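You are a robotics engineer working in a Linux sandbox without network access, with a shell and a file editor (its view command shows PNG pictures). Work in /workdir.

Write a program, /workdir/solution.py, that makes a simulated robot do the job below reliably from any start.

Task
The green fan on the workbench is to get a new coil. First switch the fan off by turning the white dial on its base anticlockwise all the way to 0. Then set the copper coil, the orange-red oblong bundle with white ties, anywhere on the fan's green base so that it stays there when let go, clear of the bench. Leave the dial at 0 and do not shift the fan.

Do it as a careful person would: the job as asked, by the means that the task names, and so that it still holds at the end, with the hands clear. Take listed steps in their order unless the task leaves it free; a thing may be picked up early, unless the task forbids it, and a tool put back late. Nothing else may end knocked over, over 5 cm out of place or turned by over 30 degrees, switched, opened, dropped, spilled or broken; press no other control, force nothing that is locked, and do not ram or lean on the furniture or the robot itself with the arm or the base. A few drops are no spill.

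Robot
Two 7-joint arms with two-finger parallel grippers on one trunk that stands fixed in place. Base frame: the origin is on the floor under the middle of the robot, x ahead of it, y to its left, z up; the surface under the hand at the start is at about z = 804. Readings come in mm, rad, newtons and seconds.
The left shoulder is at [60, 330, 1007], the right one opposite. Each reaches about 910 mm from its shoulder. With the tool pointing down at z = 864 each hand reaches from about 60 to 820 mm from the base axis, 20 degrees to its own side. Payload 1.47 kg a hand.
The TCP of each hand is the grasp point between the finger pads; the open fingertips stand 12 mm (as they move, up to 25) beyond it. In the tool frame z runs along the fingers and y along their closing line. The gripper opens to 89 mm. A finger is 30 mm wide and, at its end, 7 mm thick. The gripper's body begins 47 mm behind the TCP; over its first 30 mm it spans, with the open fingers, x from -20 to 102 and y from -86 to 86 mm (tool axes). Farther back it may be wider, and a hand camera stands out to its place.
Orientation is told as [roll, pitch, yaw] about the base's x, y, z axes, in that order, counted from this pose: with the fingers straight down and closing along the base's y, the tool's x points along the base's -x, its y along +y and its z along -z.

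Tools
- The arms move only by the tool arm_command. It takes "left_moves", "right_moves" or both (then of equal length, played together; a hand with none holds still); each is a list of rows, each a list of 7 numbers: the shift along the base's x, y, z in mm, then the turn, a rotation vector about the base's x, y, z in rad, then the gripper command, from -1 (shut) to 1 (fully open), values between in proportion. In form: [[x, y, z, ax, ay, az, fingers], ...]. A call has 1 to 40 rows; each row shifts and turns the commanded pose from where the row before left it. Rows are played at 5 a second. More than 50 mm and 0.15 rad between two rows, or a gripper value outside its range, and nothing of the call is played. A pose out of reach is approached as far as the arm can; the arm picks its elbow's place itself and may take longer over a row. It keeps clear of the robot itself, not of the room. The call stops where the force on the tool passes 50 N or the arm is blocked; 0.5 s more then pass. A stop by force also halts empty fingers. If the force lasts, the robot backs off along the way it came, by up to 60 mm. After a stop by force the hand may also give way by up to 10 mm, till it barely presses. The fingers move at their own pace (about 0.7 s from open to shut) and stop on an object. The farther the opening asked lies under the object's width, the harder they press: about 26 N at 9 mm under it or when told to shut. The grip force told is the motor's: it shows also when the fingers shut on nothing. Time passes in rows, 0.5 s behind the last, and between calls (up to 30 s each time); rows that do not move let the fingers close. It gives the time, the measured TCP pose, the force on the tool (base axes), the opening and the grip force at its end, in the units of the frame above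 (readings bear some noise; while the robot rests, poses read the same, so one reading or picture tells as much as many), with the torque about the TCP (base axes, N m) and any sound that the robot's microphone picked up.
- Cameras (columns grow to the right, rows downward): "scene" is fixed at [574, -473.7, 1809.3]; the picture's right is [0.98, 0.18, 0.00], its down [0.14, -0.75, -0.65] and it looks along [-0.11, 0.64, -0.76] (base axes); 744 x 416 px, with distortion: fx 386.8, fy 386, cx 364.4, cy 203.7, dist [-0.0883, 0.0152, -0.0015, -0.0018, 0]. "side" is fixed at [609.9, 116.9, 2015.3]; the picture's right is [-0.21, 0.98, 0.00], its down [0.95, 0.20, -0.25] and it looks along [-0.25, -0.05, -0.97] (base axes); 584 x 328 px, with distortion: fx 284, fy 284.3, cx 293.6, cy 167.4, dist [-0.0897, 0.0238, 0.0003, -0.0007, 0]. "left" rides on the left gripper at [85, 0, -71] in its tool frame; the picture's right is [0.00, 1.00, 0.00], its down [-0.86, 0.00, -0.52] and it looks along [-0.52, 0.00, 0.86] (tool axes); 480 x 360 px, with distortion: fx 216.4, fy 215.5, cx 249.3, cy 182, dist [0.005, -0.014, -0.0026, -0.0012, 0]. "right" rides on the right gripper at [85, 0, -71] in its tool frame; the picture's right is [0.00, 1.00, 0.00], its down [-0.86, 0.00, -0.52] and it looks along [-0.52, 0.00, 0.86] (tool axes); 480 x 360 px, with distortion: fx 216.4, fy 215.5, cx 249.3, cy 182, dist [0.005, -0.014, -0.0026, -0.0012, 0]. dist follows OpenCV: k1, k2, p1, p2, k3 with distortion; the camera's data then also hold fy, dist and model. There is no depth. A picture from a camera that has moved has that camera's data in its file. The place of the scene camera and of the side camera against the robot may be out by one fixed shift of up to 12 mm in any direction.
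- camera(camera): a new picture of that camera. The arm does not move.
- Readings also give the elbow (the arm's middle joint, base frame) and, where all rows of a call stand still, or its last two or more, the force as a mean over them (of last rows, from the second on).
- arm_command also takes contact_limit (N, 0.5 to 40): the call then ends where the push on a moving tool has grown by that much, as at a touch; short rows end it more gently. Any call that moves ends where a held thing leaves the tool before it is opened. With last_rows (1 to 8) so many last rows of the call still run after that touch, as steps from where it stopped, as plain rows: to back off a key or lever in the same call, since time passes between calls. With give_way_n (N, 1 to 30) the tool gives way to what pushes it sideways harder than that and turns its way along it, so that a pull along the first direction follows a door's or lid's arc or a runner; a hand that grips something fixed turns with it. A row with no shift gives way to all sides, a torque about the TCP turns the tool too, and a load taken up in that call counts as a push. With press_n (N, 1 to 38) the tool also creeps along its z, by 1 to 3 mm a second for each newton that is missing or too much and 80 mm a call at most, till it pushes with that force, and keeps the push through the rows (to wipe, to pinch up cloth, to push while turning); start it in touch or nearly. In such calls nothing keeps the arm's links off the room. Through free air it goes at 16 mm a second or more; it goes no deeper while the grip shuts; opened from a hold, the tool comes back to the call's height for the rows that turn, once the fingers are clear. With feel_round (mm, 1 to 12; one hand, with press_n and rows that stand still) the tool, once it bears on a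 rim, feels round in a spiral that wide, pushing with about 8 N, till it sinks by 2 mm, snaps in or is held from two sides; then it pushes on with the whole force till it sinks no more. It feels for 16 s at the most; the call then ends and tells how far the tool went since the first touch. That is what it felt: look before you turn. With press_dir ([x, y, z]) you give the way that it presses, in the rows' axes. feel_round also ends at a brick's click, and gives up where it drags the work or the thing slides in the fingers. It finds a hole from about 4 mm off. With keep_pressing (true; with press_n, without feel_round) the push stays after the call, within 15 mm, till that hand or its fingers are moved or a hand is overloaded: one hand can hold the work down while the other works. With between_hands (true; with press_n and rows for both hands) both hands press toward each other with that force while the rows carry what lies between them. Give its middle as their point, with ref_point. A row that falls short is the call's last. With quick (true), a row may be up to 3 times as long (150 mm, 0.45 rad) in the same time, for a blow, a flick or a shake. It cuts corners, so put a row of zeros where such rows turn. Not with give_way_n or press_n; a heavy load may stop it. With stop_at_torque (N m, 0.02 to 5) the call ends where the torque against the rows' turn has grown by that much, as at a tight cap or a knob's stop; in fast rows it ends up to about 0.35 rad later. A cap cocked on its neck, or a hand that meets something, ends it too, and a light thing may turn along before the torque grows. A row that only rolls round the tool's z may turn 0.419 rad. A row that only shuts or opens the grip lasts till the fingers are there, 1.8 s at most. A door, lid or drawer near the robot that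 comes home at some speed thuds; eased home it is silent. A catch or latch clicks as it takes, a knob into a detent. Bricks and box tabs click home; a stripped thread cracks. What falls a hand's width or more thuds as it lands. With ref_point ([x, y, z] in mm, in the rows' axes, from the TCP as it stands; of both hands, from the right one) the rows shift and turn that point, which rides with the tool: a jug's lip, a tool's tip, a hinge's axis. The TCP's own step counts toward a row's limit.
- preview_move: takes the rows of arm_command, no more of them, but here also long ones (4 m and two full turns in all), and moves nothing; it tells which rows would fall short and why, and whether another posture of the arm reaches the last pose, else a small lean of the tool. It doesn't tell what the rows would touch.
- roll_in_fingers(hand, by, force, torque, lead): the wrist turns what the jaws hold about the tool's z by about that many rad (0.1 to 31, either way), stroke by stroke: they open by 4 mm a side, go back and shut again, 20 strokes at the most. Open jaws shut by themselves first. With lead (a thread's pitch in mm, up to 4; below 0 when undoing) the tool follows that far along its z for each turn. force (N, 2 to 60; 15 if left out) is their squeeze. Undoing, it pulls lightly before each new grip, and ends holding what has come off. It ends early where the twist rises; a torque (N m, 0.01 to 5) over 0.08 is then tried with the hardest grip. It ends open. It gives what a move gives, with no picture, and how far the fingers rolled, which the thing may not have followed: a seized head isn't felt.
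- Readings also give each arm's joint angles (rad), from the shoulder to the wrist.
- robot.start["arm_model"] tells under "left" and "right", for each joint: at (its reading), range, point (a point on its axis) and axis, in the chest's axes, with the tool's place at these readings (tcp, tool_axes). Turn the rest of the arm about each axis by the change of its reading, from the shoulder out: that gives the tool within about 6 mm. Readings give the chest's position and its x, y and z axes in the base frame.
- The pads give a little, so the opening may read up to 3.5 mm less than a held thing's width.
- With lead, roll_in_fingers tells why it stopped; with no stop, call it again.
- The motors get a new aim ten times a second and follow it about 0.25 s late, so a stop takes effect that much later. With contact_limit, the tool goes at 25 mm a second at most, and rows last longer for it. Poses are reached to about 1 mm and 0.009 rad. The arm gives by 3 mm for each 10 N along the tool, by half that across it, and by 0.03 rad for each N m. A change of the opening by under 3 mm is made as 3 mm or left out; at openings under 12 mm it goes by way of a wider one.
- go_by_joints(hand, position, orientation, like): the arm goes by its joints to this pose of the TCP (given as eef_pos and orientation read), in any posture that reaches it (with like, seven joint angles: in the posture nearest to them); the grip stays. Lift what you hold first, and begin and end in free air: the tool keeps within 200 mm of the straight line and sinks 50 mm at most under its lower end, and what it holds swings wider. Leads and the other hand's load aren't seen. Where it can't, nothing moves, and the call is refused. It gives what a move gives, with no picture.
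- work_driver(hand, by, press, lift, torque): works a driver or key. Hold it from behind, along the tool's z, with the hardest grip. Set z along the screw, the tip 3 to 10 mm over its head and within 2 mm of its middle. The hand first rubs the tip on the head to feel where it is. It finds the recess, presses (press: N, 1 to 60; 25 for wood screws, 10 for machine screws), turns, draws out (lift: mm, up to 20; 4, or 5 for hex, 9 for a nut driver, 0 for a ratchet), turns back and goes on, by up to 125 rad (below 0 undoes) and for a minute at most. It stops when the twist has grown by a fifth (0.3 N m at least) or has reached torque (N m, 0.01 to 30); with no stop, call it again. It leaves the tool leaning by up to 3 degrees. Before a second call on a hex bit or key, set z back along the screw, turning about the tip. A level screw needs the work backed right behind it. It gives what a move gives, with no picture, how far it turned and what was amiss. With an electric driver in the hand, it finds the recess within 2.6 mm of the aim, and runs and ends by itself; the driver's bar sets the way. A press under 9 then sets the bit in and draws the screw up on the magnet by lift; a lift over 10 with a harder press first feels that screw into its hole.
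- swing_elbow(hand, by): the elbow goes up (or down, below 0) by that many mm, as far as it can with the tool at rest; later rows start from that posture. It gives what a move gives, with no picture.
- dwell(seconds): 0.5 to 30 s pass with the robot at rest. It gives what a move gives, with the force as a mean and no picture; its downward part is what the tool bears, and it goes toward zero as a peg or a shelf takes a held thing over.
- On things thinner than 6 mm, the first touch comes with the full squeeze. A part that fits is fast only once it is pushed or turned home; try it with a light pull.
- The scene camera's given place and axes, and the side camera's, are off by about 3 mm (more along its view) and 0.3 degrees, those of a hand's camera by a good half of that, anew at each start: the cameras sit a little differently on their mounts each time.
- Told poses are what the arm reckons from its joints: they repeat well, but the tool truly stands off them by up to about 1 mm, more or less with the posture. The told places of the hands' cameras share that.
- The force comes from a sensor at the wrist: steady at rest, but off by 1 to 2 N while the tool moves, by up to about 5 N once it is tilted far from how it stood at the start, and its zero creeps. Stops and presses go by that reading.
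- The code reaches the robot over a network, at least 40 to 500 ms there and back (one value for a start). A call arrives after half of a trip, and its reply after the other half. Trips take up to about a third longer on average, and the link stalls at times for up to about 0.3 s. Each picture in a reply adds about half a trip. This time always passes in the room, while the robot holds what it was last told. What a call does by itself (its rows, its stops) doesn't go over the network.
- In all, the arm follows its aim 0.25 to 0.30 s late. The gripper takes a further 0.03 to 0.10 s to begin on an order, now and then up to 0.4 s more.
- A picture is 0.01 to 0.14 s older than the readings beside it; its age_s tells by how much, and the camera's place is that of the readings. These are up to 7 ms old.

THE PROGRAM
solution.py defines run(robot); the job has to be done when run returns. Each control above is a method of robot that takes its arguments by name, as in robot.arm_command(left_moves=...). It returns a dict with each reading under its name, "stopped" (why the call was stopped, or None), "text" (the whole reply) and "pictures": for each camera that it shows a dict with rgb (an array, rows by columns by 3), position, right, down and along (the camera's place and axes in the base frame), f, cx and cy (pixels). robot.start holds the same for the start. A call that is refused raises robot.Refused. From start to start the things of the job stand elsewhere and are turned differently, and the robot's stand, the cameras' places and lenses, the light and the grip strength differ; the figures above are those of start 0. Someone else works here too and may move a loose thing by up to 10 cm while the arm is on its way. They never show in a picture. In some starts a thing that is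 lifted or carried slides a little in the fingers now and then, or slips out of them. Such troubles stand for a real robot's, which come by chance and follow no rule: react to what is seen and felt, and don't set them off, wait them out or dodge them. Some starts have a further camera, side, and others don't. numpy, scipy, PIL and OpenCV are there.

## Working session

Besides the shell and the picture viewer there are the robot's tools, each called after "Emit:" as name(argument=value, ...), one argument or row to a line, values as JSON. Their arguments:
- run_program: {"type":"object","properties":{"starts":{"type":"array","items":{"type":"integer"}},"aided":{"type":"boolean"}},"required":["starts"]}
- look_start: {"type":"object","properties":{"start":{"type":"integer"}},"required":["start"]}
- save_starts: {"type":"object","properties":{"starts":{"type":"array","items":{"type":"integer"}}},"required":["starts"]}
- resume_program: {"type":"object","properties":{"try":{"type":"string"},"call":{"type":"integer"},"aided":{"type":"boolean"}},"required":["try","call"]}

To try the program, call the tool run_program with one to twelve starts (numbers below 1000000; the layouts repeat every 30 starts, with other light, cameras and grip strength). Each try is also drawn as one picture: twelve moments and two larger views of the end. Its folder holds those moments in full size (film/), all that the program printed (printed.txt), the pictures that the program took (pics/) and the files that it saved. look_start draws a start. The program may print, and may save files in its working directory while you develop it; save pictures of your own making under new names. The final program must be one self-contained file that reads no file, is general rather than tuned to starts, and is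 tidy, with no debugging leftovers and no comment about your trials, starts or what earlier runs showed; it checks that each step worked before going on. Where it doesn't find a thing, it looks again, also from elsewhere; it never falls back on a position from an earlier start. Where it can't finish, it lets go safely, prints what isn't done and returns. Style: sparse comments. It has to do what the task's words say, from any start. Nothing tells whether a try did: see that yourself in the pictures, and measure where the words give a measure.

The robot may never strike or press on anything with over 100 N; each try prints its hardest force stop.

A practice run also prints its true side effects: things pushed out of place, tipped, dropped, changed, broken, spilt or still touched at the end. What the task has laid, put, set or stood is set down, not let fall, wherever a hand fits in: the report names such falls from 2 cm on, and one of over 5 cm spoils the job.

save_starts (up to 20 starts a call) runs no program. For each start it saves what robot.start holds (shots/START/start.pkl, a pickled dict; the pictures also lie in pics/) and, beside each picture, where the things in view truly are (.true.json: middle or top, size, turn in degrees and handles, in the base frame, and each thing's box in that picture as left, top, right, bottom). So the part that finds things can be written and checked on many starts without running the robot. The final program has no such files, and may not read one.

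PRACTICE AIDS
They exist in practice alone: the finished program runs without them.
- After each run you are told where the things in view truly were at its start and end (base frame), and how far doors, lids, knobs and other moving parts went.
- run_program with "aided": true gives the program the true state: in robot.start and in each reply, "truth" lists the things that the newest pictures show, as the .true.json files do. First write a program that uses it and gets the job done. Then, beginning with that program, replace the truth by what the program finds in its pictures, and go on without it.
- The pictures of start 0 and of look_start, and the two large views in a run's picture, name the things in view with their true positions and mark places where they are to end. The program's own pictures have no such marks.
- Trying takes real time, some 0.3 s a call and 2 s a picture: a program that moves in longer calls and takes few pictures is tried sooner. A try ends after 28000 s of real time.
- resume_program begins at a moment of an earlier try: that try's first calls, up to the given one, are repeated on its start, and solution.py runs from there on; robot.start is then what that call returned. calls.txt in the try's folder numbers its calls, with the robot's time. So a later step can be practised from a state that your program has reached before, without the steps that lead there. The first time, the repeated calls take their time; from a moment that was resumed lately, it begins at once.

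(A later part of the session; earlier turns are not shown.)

Emit:
run_program(
  starts=[430,431,432,433,434,435,436,437,438,439],
)

```text
start 430: the program ran to its end; ended at 89 s after 55 calls; force stops 0; side effects: none; picture: runs/033_start430/film.png
truly, at the start (base frame, mm): fan speed dial middle [530.0, 121.0, 858.0], turned to 80.0 degrees (shut 0.0, open 120.0); copper coil middle [375.0, -98.0, 809.0], turned -1.0 degrees; floor fan middle [593.0, 150.0, 991.0], turned 90.0 degrees; fan rotor middle [694.0, 141.0, 1326.0], turned to 44706.5 degrees (shut 0.0, open 360.0)
truly, at the end (base frame, mm): fan speed dial middle [530.0, 121.0, 858.0], turned to 0.0 degrees (shut 0.0, open 120.0); copper coil middle [591.0, 152.0, 867.0], turned 48.0 degrees; floor fan middle [593.0, 150.0, 991.0], turned 90.0 degrees
truly, parts that move: fan speed dial turns from 0 (shut) to 120 (open) degrees: 80 at the start, 0 to 80 on the way, 0 at the end; fan rotor turns from 0 (shut) to 360 (open) degrees: 44706.5 at the start, 44706.5 to 261149 on the way, 261149 at the end; left bench drawer slides from 0 (shut) to 320 (open) mm: 0 at the start, 0 to 0 on the way, 0 at the end; fan head turns from 0 (shut) to -24 (open) degrees: -0.2 at the start, -0.2 to -0.2 on the way, -0.2 at the end
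The dial is at 0.
The coil lies on the fan's base.

start 431: the program ran to its end; ended at 106 s after 55 calls; force stops 0; side effects: none; picture: runs/033_start431/film.png
truly, at the start (base frame, mm): fan speed dial middle [542.0, 41.0, 858.0], turned to 80.0 degrees (shut 0.0, open 120.0); copper coil middle [295.0, -178.0, 809.0], turned -46.0 degrees; floor fan middle [607.0, 65.0, 991.0], turned 85.0 degrees; fan rotor middle [707.0, 48.0, 1327.0], turned to 44766.7 degrees (shut 0.0, open 360.0)
truly, at the end (base frame, mm): fan speed dial middle [542.0, 41.0, 858.0], turned to 0.0 degrees (shut 0.0, open 120.0); copper coil middle [602.0, 70.0, 867.0], turned 43.0 degrees; floor fan middle [607.0, 65.0, 991.0], turned 85.0 degrees
truly, parts that move: fan speed dial turns from 0 (shut) to 120 (open) degrees: 80 at the start, -0 to 80 on the way, 0 at the end; fan rotor turns from 0 (shut) to 360 (open) degrees: 44766.7 at the start, 44766.7 to 291191 on the way, 291191 at the end; left bench drawer slides from 0 (shut) to 320 (open) mm: 0 at the start, 0 to 0 on the way, 0 at the end; fan head turns from 0 (shut) to -24 (open) degrees: -0.2 at the start, -0.2 to -0.2 on the way, -0.2 at the end; middle bench drawer slides from 0 (shut) to 320 (open) mm: 0 at the start, 0 to 0 on the way, 0 at the end
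The dial is at 0.
The coil lies on the fan's base.

start 432: the program ran to its end; ended at 99 s after 56 calls; force stops 0; side effects: none; picture: runs/033_start432/film.png
truly, at the start (base frame, mm): fan speed dial middle [450.0, 113.0, 866.0], turned to 80.0 degrees (shut 0.0, open 120.0); copper coil middle [423.0, -186.0, 818.0], turned -49.0 degrees; floor fan middle [497.0, 163.0, 999.0], turned 112.0 degrees; fan rotor middle [594.0, 193.0, 1335.0], turned to 44947.2 degrees (shut 0.0, open 360.0); fan head middle [614.0, 262.0, 1302.0], turned to -0.2 degrees (shut 0.0, open -24.0)
truly, at the end (base frame, mm): fan speed dial middle [450.0, 113.0, 866.0], turned to 0.0 degrees (shut 0.0, open 120.0); copper coil middle [491.0, 167.0, 876.0], turned -110.0 degrees; floor fan middle [497.0, 163.0, 999.0], turned 112.0 degrees; fan head middle [614.0, 262.0, 1302.0], turned to -0.2 degrees (shut 0.0, open -24.0); fan rotor middle [594.0, 193.0, 1335.0], turned to 270288.0 degrees (shut 0.0, open 360.0)
truly, parts that move: fan speed dial turns from 0 (shut) to 120 (open) degrees: 80 at the start, 0 to 80 on the way, 0 at the end; fan rotor turns from 0 (shut) to 360 (open) degrees: 44947.2 at the start, 44947.2 to 270288 on the way, 270288 at the end; fan head turns from 0 (shut) to -24 (open) degrees: -0.2 at the start, -0.2 to -0.2 on the way, -0.2 at the end; left bench drawer slides from 0 (shut) to 320 (open) mm: 0 at the start, 0 to 0 on the way, 0 at the end; middle bench drawer slides from 0 (shut) to 320 (open) mm: 0 at the start, 0 to 0 on the way, 0 at the end
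The dial is at 0.
The coil lies on the fan's base.

start 433: the program ran to its end; ended at 103 s after 56 calls; force stops 0; side effects: none; picture: runs/033_start433/film.png
truly, at the start (base frame, mm): fan speed dial middle [628.0, 16.0, 876.0], turned to 80.0 degrees (shut 0.0, open 120.0); copper coil middle [412.0, -194.0, 827.0], turned -105.0 degrees; floor fan middle [682.0, 59.0, 1009.0], turned 104.0 degrees
truly, at the end (base frame, mm): fan speed dial middle [628.0, 16.0, 876.0], turned to 0.0 degrees (shut 0.0, open 120.0); copper coil middle [676.0, 64.0, 885.0], turned -118.0 degrees; floor fan middle [682.0, 59.0, 1009.0], turned 104.0 degrees
truly, parts that move: fan speed dial turns from 0 (shut) to 120 (open) degrees: 80 at the start, 0 to 80.1 on the way, 0 at the end; left bench drawer slides from 0 (shut) to 320 (open) mm: 0 at the start, 0 to 0 on the way, 0 at the end; fan head turns from 0 (shut) to -24 (open) degrees: -0.2 at the start, -0.2 to -0.2 on the way, -0.2 at the end; fan rotor turns from 0 (shut) to 360 (open) degrees: 272478 at the start, 272478 to 272478 on the way, 272478 at the end
The dial is at 0.
The coil lies on the fan's base.

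start 434: the program ran to its end; ended at 103 s after 53 calls; force stops 0; side effects: none; picture: runs/033_start434/film.png
truly, at the start (base frame, mm): fan speed dial middle [584.0, 97.0, 870.0], turned to 80.0 degrees (shut 0.0, open 120.0); copper coil middle [330.0, -20.0, 822.0], turned 157.0 degrees; floor fan middle [652.0, 111.0, 1003.0], turned 76.0 degrees
truly, at the end (base frame, mm): fan speed dial middle [584.0, 97.0, 870.0], turned to 0.0 degrees (shut 0.0, open 120.0); copper coil middle [647.0, 117.0, 880.0], turned -145.0 degrees; floor fan middle [652.0, 111.0, 1003.0], turned 76.0 degrees
truly, parts that move: fan speed dial turns from 0 (shut) to 120 (open) degrees: 80 at the start, 0 to 80 on the way, 0 at the end; left bench drawer slides from 0 (shut) to 320 (open) mm: 0 at the start, 0 to 0 on the way, 0 at the end; fan rotor turns from 0 (shut) to 360 (open) degrees: 95261.7 at the start, 95261.7 to 302207 on the way, 302207 at the end; fan head turns from 0 (shut) to -24 (open) degrees: -0.2 at the start, -0.2 to -0.2 on the way, -0.2 at the end
The dial is at 0.
The coil lies on the fan's base.

start 435: the program ran to its end; ended at 203 s after 136 calls; force stops 0; side effects: none; picture: runs/033_start435/film.png
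truly, at the start (base frame, mm): fan speed dial middle [656.0, 109.0, 870.0], turned to 80.0 degrees (shut 0.0, open 120.0); copper coil middle [570.0, -103.0, 821.0], turned -101.0 degrees; floor fan middle [713.0, 150.0, 1003.0], turned 101.0 degrees
truly, at the end (base frame, mm): fan speed dial middle [656.0, 109.0, 870.0], turned to 0.0 degrees (shut 0.0, open 120.0); copper coil middle [711.0, 152.0, 879.0], turned -121.0 degrees; floor fan middle [713.0, 150.0, 1003.0], turned 101.0 degrees
truly, parts that move: fan speed dial turns from 0 (shut) to 120 (open) degrees: 80 at the start, -0 to 80 on the way, 0 at the end; left bench drawer slides from 0 (shut) to 320 (open) mm: 0 at the start, 0 to 0 on the way, 0 at the end; fan rotor turns from 0 (shut) to 360 (open) degrees: 92974.9 at the start, 92974.9 to 265379 on the way, 265379 at the end; fan head turns from 0 (shut) to -24 (open) degrees: -0.2 at the start, -0.2 to -0.2 on the way, -0.2 at the end
Setback: stopped in row 4 (left hand): the held thing left the tool; the commanded pose is now the measured one
Setback: the coil slid in the fingers
Setback: the coil slid in the fingers
The dial is at 0.
The coil lies on the fan's base.

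start 436: the program ran to its end; ended at 105 s after 55 calls; force stops 0; side effects: none; picture: runs/033_start436/film.png
truly, at the start (base frame, mm): fan speed dial middle [545.0, 119.0, 862.0], turned to 80.0 degrees (shut 0.0, open 120.0); copper coil middle [432.0, -200.0, 813.0], turned 61.0 degrees; floor fan middle [606.0, 152.0, 995.0], turned 93.0 degrees; fan rotor middle [707.0, 149.0, 1330.0], turned to 44766.7 degrees (shut 0.0, open 360.0)
truly, at the end (base frame, mm): fan speed dial middle [545.0, 119.0, 862.0], turned to 0.0 degrees (shut 0.0, open 120.0); copper coil middle [603.0, 154.0, 871.0], turned 51.0 degrees; floor fan middle [606.0, 152.0, 995.0], turned 93.0 degrees
truly, parts that move: fan speed dial turns from 0 (shut) to 120 (open) degrees: 80 at the start, 0 to 80 on the way, 0 at the end; fan rotor turns from 0 (shut) to 360 (open) degrees: 44766.7 at the start, 44766.7 to 282178 on the way, 282178 at the end; left bench drawer slides from 0 (shut) to 320 (open) mm: 0 at the start, 0 to 0 on the way, 0 at the end; fan head turns from 0 (shut) to -24 (open) degrees: -0.2 at the start, -0.2 to -0.2 on the way, -0.2 at the end
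The dial is at 0.
The coil lies on the fan's base.

start 437: the program ran to its end; ended at 136 s after 80 calls; force stops 0; side effects: none; picture: runs/033_start437/film.png
truly, at the start (base frame, mm): fan speed dial middle [523.0, 149.0, 869.0], turned to 80.0 degrees (shut 0.0, open 120.0); copper coil middle [412.0, -110.0, 821.0], turned -18.0 degrees; floor fan middle [582.0, 185.0, 1002.0], turned 96.0 degrees; fan rotor middle [684.0, 187.0, 1338.0], turned to 45609.3 degrees (shut 0.0, open 360.0)
truly, at the end (base frame, mm): fan speed dial middle [523.0, 149.0, 869.0], turned to 0.0 degrees (shut 0.0, open 120.0); copper coil middle [580.0, 187.0, 879.0], turned 54.0 degrees; floor fan middle [582.0, 185.0, 1002.0], turned 96.0 degrees; fan rotor middle [684.0, 187.0, 1338.0], turned to 287223.0 degrees (shut 0.0, open 360.0)
truly, parts that move: fan speed dial turns from 0 (shut) to 120 (open) degrees: 80 at the start, -0 to 80 on the way, 0 at the end; fan rotor turns from 0 (shut) to 360 (open) degrees: 45609.3 at the start, 45609.3 to 287223 on the way, 287223 at the end; left bench drawer slides from 0 (shut) to 320 (open) mm: 0 at the start, 0 to 0 on the way, 0 at the end; fan head turns from 0 (shut) to -24 (open) degrees: -0.2 at the start, -0.2 to -0.2 on the way, -0.2 at the end
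Setback: the coil slid in the fingers
The dial is at 0.
The coil lies on the fan's base.

start 438: the program ran to its end; ended at 96 s after 53 calls; force stops 0; side effects: none; picture: runs/033_start438/film.png
truly, at the start (base frame, mm): fan speed dial middle [466.0, 202.0, 873.0], turned to 80.0 degrees (shut 0.0, open 120.0); copper coil middle [445.0, -113.0, 825.0], turned -180.0 degrees; floor fan middle [517.0, 250.0, 1006.0], turned 109.0 degrees; fan rotor middle [615.0, 274.0, 1342.0], turned to 45549.1 degrees (shut 0.0, open 360.0); fan head middle [640.0, 341.0, 1309.0], turned to -0.2 degrees (shut 0.0, open -24.0)
truly, at the end (base frame, mm): fan speed dial middle [466.0, 202.0, 873.0], turned to 0.0 degrees (shut 0.0, open 120.0); copper coil middle [512.0, 252.0, 883.0], turned -114.0 degrees; floor fan middle [517.0, 250.0, 1006.0], turned 109.0 degrees; fan rotor middle [615.0, 274.0, 1342.0], turned to 276879.9 degrees (shut 0.0, open 360.0); fan head middle [640.0, 341.0, 1309.0], turned to -0.2 degrees (shut 0.0, open -24.0)
truly, parts that move: fan speed dial turns from 0 (shut) to 120 (open) degrees: 80 at the start, 0 to 80 on the way, 0 at the end; fan rotor turns from 0 (shut) to 360 (open) degrees: 45549.1 at the start, 45549.1 to 276880 on the way, 276880 at the end; fan head turns from 0 (shut) to -24 (open) degrees: -0.2 at the start, -0.2 to -0.2 on the way, -0.2 at the end; left bench drawer slides from 0 (shut) to 320 (open) mm: 0 at the start, 0 to 0 on the way, 0 at the end
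The dial is at 0.
The coil lies on the fan's base.

start 439: the program ran to its end; ended at 109 s after 55 calls; force stops 0; side effects: none; picture: runs/033_start439/film.png
truly, at the start (base frame, mm): fan speed dial middle [586.0, 80.0, 871.0], turned to 80.0 degrees (shut 0.0, open 120.0); copper coil middle [390.0, -173.0, 823.0], turned -148.0 degrees; floor fan middle [654.0, 96.0, 1004.0], turned 78.0 degrees
truly, at the end (base frame, mm): fan speed dial middle [586.0, 80.0, 871.0], turned to 0.0 degrees (shut 0.0, open 120.0); copper coil middle [650.0, 100.0, 881.0], turned -144.0 degrees; floor fan middle [654.0, 96.0, 1004.0], turned 78.0 degrees
truly, parts that move: fan speed dial turns from 0 (shut) to 120 (open) degrees: 80 at the start, -0 to 80 on the way, 0 at the end; left bench drawer slides from 0 (shut) to 320 (open) mm: 0 at the start, 0 to 0 on the way, 0 at the end; fan rotor turns from 0 (shut) to 360 (open) degrees: 98090.1 at the start, 98090.1 to 305935 on the way, 305935 at the end; fan head turns from 0 (shut) to -24 (open) degrees: -0.2 at the start, -0.2 to -0.2 on the way, -0.2 at the end
The dial is at 0.
The coil lies on the fan's base.
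```

Emit:
run_program(
  starts=[440,441,442,443,444,445,446,447,448,449],
)

```text
start 440: the program ran to its end; ended at 90 s after 53 calls; force stops 0; side effects: none; picture: runs/034_start440/film.png
truly, at the start (base frame, mm): fan speed dial middle [520.0, 72.0, 868.0], turned to 80.0 degrees (shut 0.0, open 120.0); copper coil middle [486.0, -205.0, 819.0], turned -172.0 degrees; floor fan middle [587.0, 90.0, 1001.0], turned 80.0 degrees; fan rotor middle [685.0, 64.0, 1336.0], turned to 44706.5 degrees (shut 0.0, open 360.0); fan head middle [739.0, 111.0, 1304.0], turned to -0.2 degrees (shut 0.0, open -24.0)
truly, at the end (base frame, mm): fan speed dial middle [520.0, 72.0, 868.0], turned to 0.0 degrees (shut 0.0, open 120.0); copper coil middle [585.0, 92.0, 877.0], turned -142.0 degrees; floor fan middle [587.0, 90.0, 1001.0], turned 80.0 degrees
truly, parts that move: fan speed dial turns from 0 (shut) to 120 (open) degrees: 80 at the start, 0 to 80 on the way, 0 at the end; fan rotor turns from 0 (shut) to 360 (open) degrees: 44706.5 at the start, 44706.5 to 263098 on the way, 263098 at the end; fan head turns from 0 (shut) to -24 (open) degrees: -0.2 at the start, -0.2 to -0.2 on the way, -0.2 at the end; left bench drawer slides from 0 (shut) to 320 (open) mm: 0 at the start, 0 to 0 on the way, 0 at the end
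The dial is at 0.
The coil lies on the fan's base.

start 441: the program ran to its end; ended at 136 s after 84 calls; force stops 0; side effects: none; picture: runs/034_start441/film.png
truly, at the start (base frame, mm): fan speed dial middle [696.0, -40.0, 865.0], turned to 80.0 degrees (shut 0.0, open 120.0); copper coil middle [354.0, -46.0, 816.0], turned -71.0 degrees; floor fan middle [748.0, 6.0, 998.0], turned 106.0 degrees
truly, at the end (base frame, mm): fan speed dial middle [696.0, -40.0, 865.0], turned to 0.0 degrees (shut 0.0, open 120.0); copper coil middle [745.0, 7.0, 874.0], turned -115.0 degrees; floor fan middle [748.0, 6.0, 998.0], turned 106.0 degrees
truly, parts that move: fan speed dial turns from 0 (shut) to 120 (open) degrees: 80 at the start, 0 to 80 on the way, 0 at the end; left bench drawer slides from 0 (shut) to 320 (open) mm: 0 at the start, 0 to 0 on the way, 0 at the end; fan head turns from 0 (shut) to -24 (open) degrees: -0.2 at the start, -0.2 to -0.2 on the way, -0.2 at the end
Setback: stopped in row 8 (left hand): the held thing left the tool; the commanded pose is now the measured one
The dial is at 0.
The coil lies on the fan's base.

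start 442: the program ran to its end; ended at 121 s after 57 calls; force stops 0; side effects: none; picture: runs/034_start442/film.png
truly, at the start (base frame, mm): fan speed dial middle [661.0, 128.0, 871.0], turned to 80.0 degrees (shut 0.0, open 120.0); copper coil middle [733.0, -197.0, 822.0], turned 33.0 degrees; floor fan middle [688.0, 192.0, 1004.0], turned 132.0 degrees
truly, at the end (base frame, mm): fan speed dial middle [661.0, 128.0, 871.0], turned to 0.0 degrees (shut 0.0, open 120.0); copper coil middle [681.0, 194.0, 880.0], turned 91.0 degrees; floor fan middle [688.0, 192.0, 1004.0], turned 132.0 degrees
truly, parts that move: fan speed dial turns from 0 (shut) to 120 (open) degrees: 80 at the start, 0 to 80 on the way, 0 at the end; left bench drawer slides from 0 (shut) to 320 (open) mm: 0 at the start, 0 to 0 on the way, 0 at the end; fan rotor turns from 0 (shut) to 360 (open) degrees: 96706 at the start, 96706 to 284024 on the way, 284024 at the end; fan head turns from 0 (shut) to -24 (open) degrees: -0.2 at the start, -0.2 to -0.2 on the way, -0.2 at the end; middle bench drawer slides from 0 (shut) to 320 (open) mm: 0 at the start, 0 to 0 on the way, 0 at the end
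The dial is at 0.
The coil lies on the fan's base.

start 443: the program ran to its end; ended at 272 s after 185 calls; force stops 0; side effects: none; picture: runs/034_start443/film.png
truly, at the start (base frame, mm): fan speed dial middle [518.0, 149.0, 868.0], turned to 80.0 degrees (shut 0.0, open 120.0); copper coil middle [464.0, -131.0, 819.0], turned 167.0 degrees; floor fan middle [581.0, 176.0, 1001.0], turned 89.0 degrees; fan rotor middle [682.0, 165.0, 1336.0], turned to 44887.0 degrees (shut 0.0, open 360.0); fan head middle [728.0, 220.0, 1304.0], turned to -0.2 degrees (shut 0.0, open -24.0)
truly, at the end (base frame, mm): fan speed dial middle [518.0, 149.0, 868.0], turned to 0.0 degrees (shut 0.0, open 120.0); copper coil middle [577.0, 181.0, 877.0], turned -133.0 degrees; floor fan middle [581.0, 176.0, 1001.0], turned 89.0 degrees; fan rotor middle [682.0, 165.0, 1336.0], turned to 280367.5 degrees (shut 0.0, open 360.0)
truly, parts that move: fan speed dial turns from 0 (shut) to 120 (open) degrees: 80 at the start, 0 to 80 on the way, 0 at the end; fan rotor turns from 0 (shut) to 360 (open) degrees: 44887 at the start, 44887 to 280368 on the way, 280368 at the end; fan head turns from 0 (shut) to -24 (open) degrees: -0.2 at the start, -0.2 to -0.2 on the way, -0.2 at the end; left bench drawer slides from 0 (shut) to 320 (open) mm: 0 at the start, 0 to 0 on the way, 0 at the end; middle bench drawer slides from 0 (shut) to 320 (open) mm: 0 at the start, 0 to 0 on the way, 0 at the end
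Setback: the coil slid in the fingers
Setback: the coil slid in the fingers
Setback: stopped in row 5 (left hand): the held thing left the tool; the commanded pose is now the measured one
Setback: stopped in row 7 (left hand): the held thing left the tool; the commanded pose is now the measured one
Setback: the coil slid in the fingers
The dial is at 0.
The coil lies on the fan's base.

start 444: the program ran to its end; ended at 117 s after 80 calls; force stops 0; side effects: none; picture: runs/034_start444/film.png
truly, at the start (base frame, mm): fan speed dial middle [696.0, 30.0, 871.0], turned to 80.0 degrees (shut 0.0, open 120.0); copper coil middle [489.0, -56.0, 822.0], turned -14.0 degrees; floor fan middle [761.0, 57.0, 1004.0], turned 87.0 degrees
truly, at the end (base frame, mm): fan speed dial middle [696.0, 30.0, 871.0], turned to 0.0 degrees (shut 0.0, open 120.0); copper coil middle [759.0, 59.0, 880.0], turned 46.0 degrees; floor fan middle [761.0, 57.0, 1004.0], turned 87.0 degrees
truly, parts that move: fan speed dial turns from 0 (shut) to 120 (open) degrees: 80 at the start, -0 to 80 on the way, 0 at the end; left bench drawer slides from 0 (shut) to 320 (open) mm: 0 at the start, 0 to 0 on the way, 0 at the end; fan head turns from 0 (shut) to -24 (open) degrees: -0.2 at the start, -0.2 to -0.2 on the way, -0.2 at the end; fan rotor turns from 0 (shut) to 360 (open) degrees: 260860 at the start, 260860 to 260860 on the way, 260860 at the end
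Setback: stopped in row 4 (left hand): the held thing left the tool; the commanded pose is now the measured one
The dial is at 0.
The coil lies on the fan's base.

start 445: the program ran to its end; ended at 93 s after 52 calls; force stops 0; side effects: none; picture: runs/034_start445/film.png
truly, at the start (base frame, mm): fan speed dial middle [556.0, 134.0, 871.0], turned to 80.0 degrees (shut 0.0, open 120.0); copper coil middle [304.0, -33.0, 822.0], turned 22.0 degrees; floor fan middle [620.0, 163.0, 1004.0], turned 89.0 degrees; fan rotor middle [720.0, 152.0, 1339.0], turned to 45368.6 degrees (shut 0.0, open 360.0)
truly, at the end (base frame, mm): fan speed dial middle [556.0, 134.0, 871.0], turned to 0.0 degrees (shut 0.0, open 120.0); copper coil middle [617.0, 165.0, 880.0], turned 47.0 degrees; floor fan middle [620.0, 163.0, 1004.0], turned 89.0 degrees
truly, parts that move: fan speed dial turns from 0 (shut) to 120 (open) degrees: 80 at the start, 0 to 80.1 on the way, 0 at the end; fan rotor turns from 0 (shut) to 360 (open) degrees: 45368.6 at the start, 45368.6 to 271781 on the way, 271781 at the end; left bench drawer slides from 0 (shut) to 320 (open) mm: 0 at the start, 0 to 0 on the way, 0 at the end; middle bench drawer slides from 0 (shut) to 320 (open) mm: 0 at the start, 0 to 0 on the way, 0 at the end; fan head turns from 0 (shut) to -24 (open) degrees: -0.2 at the start, -0.2 to -0.2 on the way, -0.2 at the end
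The dial is at 0.
The coil lies on the fan's base.

start 446: the program ran to its end; ended at 114 s after 58 calls; force stops 0; side effects: none; picture: runs/034_start446/film.png
truly, at the start (base frame, mm): fan speed dial middle [604.0, 120.0, 864.0], turned to 80.0 degrees (shut 0.0, open 120.0); copper coil middle [465.0, -136.0, 815.0], turned 43.0 degrees; floor fan middle [625.0, 186.0, 997.0], turned 138.0 degrees; fan rotor middle [699.0, 254.0, 1333.0], turned to 45308.4 degrees (shut 0.0, open 360.0); fan head middle [689.0, 325.0, 1300.0], turned to -0.2 degrees (shut 0.0, open -24.0)
truly, at the end (base frame, mm): fan speed dial middle [604.0, 120.0, 864.0], turned to 0.0 degrees (shut 0.0, open 120.0); copper coil middle [621.0, 185.0, 873.0], turned 95.0 degrees; floor fan middle [625.0, 186.0, 997.0], turned 138.0 degrees; fan head middle [689.0, 325.0, 1300.0], turned to -0.2 degrees (shut 0.0, open -24.0); fan rotor middle [699.0, 254.0, 1332.0], turned to 297468.9 degrees (shut 0.0, open 360.0)
truly, parts that move: fan speed dial turns from 0 (shut) to 120 (open) degrees: 80 at the start, 0 to 80 on the way, 0 at the end; fan rotor turns from 0 (shut) to 360 (open) degrees: 45308.4 at the start, 45308.4 to 297469 on the way, 297469 at the end; fan head turns from 0 (shut) to -24 (open) degrees: -0.2 at the start, -0.2 to -0.2 on the way, -0.2 at the end; left bench drawer slides from 0 (shut) to 320 (open) mm: 0 at the start, 0 to 0 on the way, 0 at the end; middle bench drawer slides from 0 (shut) to 320 (open) mm: 0 at the start, 0 to 0 on the way, 0 at the end
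The dial is at 0.
The coil lies on the fan's base.

start 447: the program ran to its end; ended at 97 s after 56 calls; force stops 0; side effects: none; picture: runs/034_start447/film.png
truly, at the start (base frame, mm): fan speed dial middle [602.0, 118.0, 857.0], turned to 80.0 degrees (shut 0.0, open 120.0); copper coil middle [433.0, -110.0, 809.0], turned 84.0 degrees; floor fan middle [663.0, 152.0, 990.0], turned 94.0 degrees
truly, at the end (base frame, mm): fan speed dial middle [602.0, 118.0, 857.0], turned to 0.0 degrees (shut 0.0, open 120.0); copper coil middle [657.0, 157.0, 867.0], turned 52.0 degrees; floor fan middle [663.0, 152.0, 990.0], turned 94.0 degrees
truly, parts that move: fan speed dial turns from 0 (shut) to 120 (open) degrees: 80 at the start, -0 to 80 on the way, 0 at the end; left bench drawer slides from 0 (shut) to 320 (open) mm: 0 at the start, 0 to 0 on the way, 0 at the end; fan rotor turns from 0 (shut) to 360 (open) degrees: 89063.2 at the start, 89063.2 to 261798 on the way, 261798 at the end; fan head turns from 0 (shut) to -24 (open) degrees: -0.2 at the start, -0.2 to -0.2 on the way, -0.2 at the end
The dial is at 0.
The coil lies on the fan's base.

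start 448: the program ran to its end; ended at 140 s after 77 calls; force stops 0; side effects: none; picture: runs/034_start448/film.png
truly, at the start (base frame, mm): fan speed dial middle [540.0, 95.0, 871.0], turned to 80.0 degrees (shut 0.0, open 120.0); copper coil middle [340.0, -64.0, 822.0], turned -136.0 degrees; floor fan middle [603.0, 123.0, 1004.0], turned 89.0 degrees; fan rotor middle [704.0, 113.0, 1339.0], turned to 45308.4 degrees (shut 0.0, open 360.0)
truly, at the end (base frame, mm): fan speed dial middle [540.0, 95.0, 871.0], turned to 0.0 degrees (shut 0.0, open 120.0); copper coil middle [599.0, 128.0, 880.0], turned -133.0 degrees; floor fan middle [603.0, 123.0, 1004.0], turned 89.0 degrees
truly, parts that move: fan speed dial turns from 0 (shut) to 120 (open) degrees: 80 at the start, 0 to 80 on the way, 0 at the end; fan rotor turns from 0 (shut) to 360 (open) degrees: 45308.4 at the start, 45308.4 to 288144 on the way, 288144 at the end; left bench drawer slides from 0 (shut) to 320 (open) mm: 0 at the start, 0 to 0 on the way, 0 at the end; fan head turns from 0 (shut) to -24 (open) degrees: -0.2 at the start, -0.2 to -0.2 on the way, -0.2 at the end
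Setback: the coil is not between the fingers
The dial is at 0.
The coil lies on the fan's base.

start 449: the program ran to its end; ended at 110 s after 55 calls; force stops 0; side effects: none; picture: runs/034_start449/film.png
truly, at the start (base frame, mm): fan speed dial middle [612.0, 81.0, 872.0], turned to 80.0 degrees (shut 0.0, open 120.0); copper coil middle [347.0, -117.0, 823.0], turned 59.0 degrees; floor fan middle [673.0, 114.0, 1005.0], turned 94.0 degrees
truly, at the end (base frame, mm): fan speed dial middle [612.0, 81.0, 872.0], turned to 0.0 degrees (shut 0.0, open 120.0); copper coil middle [671.0, 118.0, 881.0], turned 52.0 degrees; floor fan middle [673.0, 114.0, 1005.0], turned 94.0 degrees
truly, parts that move: fan speed dial turns from 0 (shut) to 120 (open) degrees: 80 at the start, 0 to 80 on the way, 0 at the end; left bench drawer slides from 0 (shut) to 320 (open) mm: 0 at the start, 0 to 0 on the way, 0 at the end; fan rotor turns from 0 (shut) to 360 (open) degrees: 102543 at the start, 102543 to 293787 on the way, 293787 at the end; fan head turns from 0 (shut) to -24 (open) degrees: -0.2 at the start, -0.2 to -0.2 on the way, -0.2 at the end; middle bench drawer slides from 0 (shut) to 320 (open) mm: 0 at the start, 0 to 0 on the way, 0 at the end
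The dial is at 0.
The coil lies on the fan's base.
```

View /workdir/runs/032_start426/film.png

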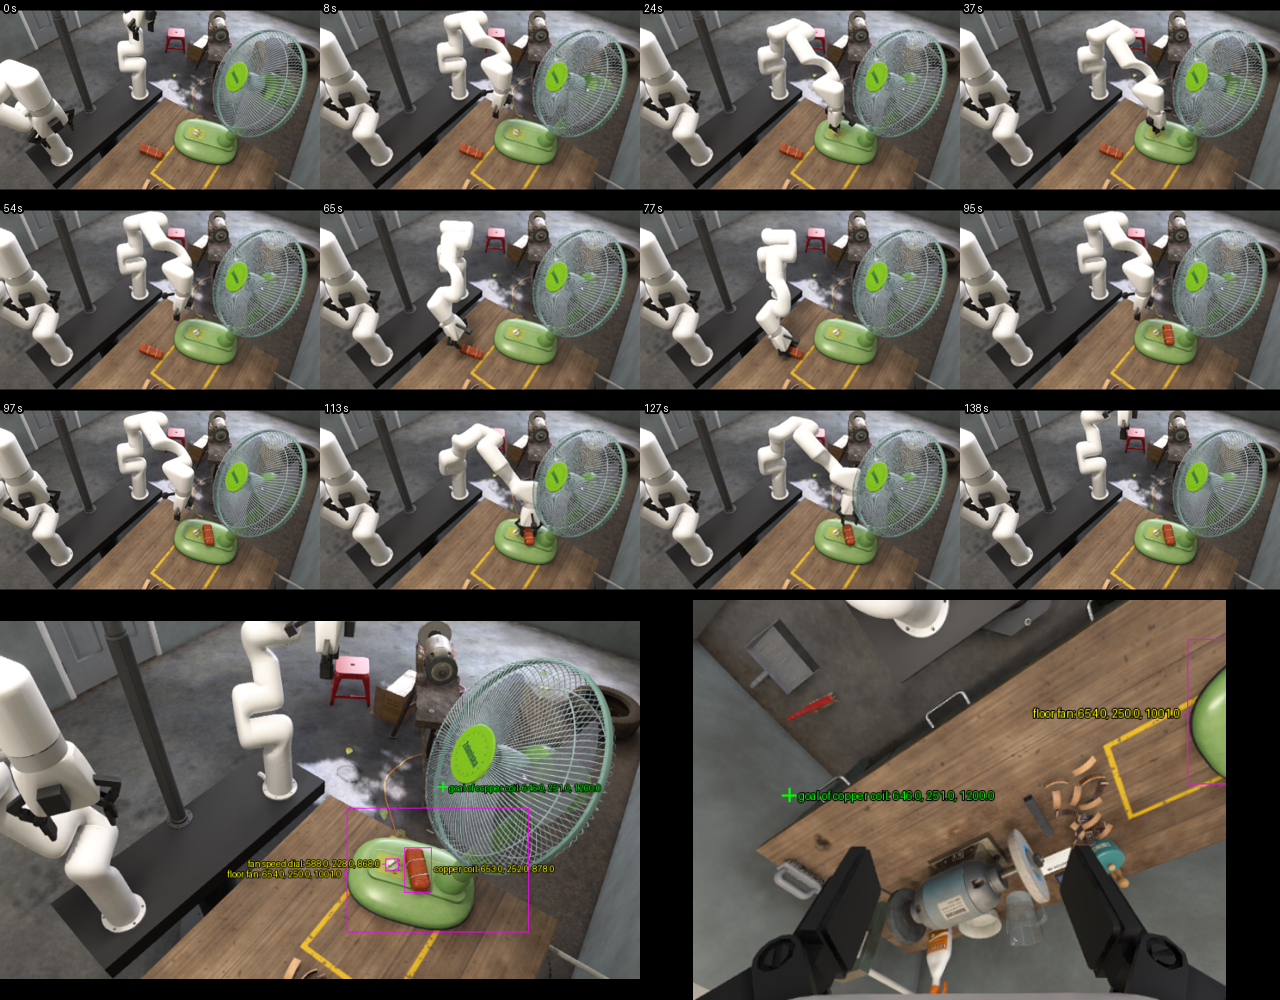

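```bash
cd /workdir && md5sum solution.py final_v2.py && grep -nE "truth|pickle|open\(|Spy" solution.py; for k in "left the tool" "slid in" "not between" "Not done"; do echo "$k: $(grep -l "$k" runs/03[0234]_*/printed.txt | wc -l)"; done; ls -d runs/03[0234]_* | wc -l
```

```text
19d84090eef448cb79070ee1ac265b73  solution.py
19d84090eef448cb79070ee1ac265b73  final_v2.py
left the tool: 8
slid in: 4
not between: 3
Not done: 0
31
```

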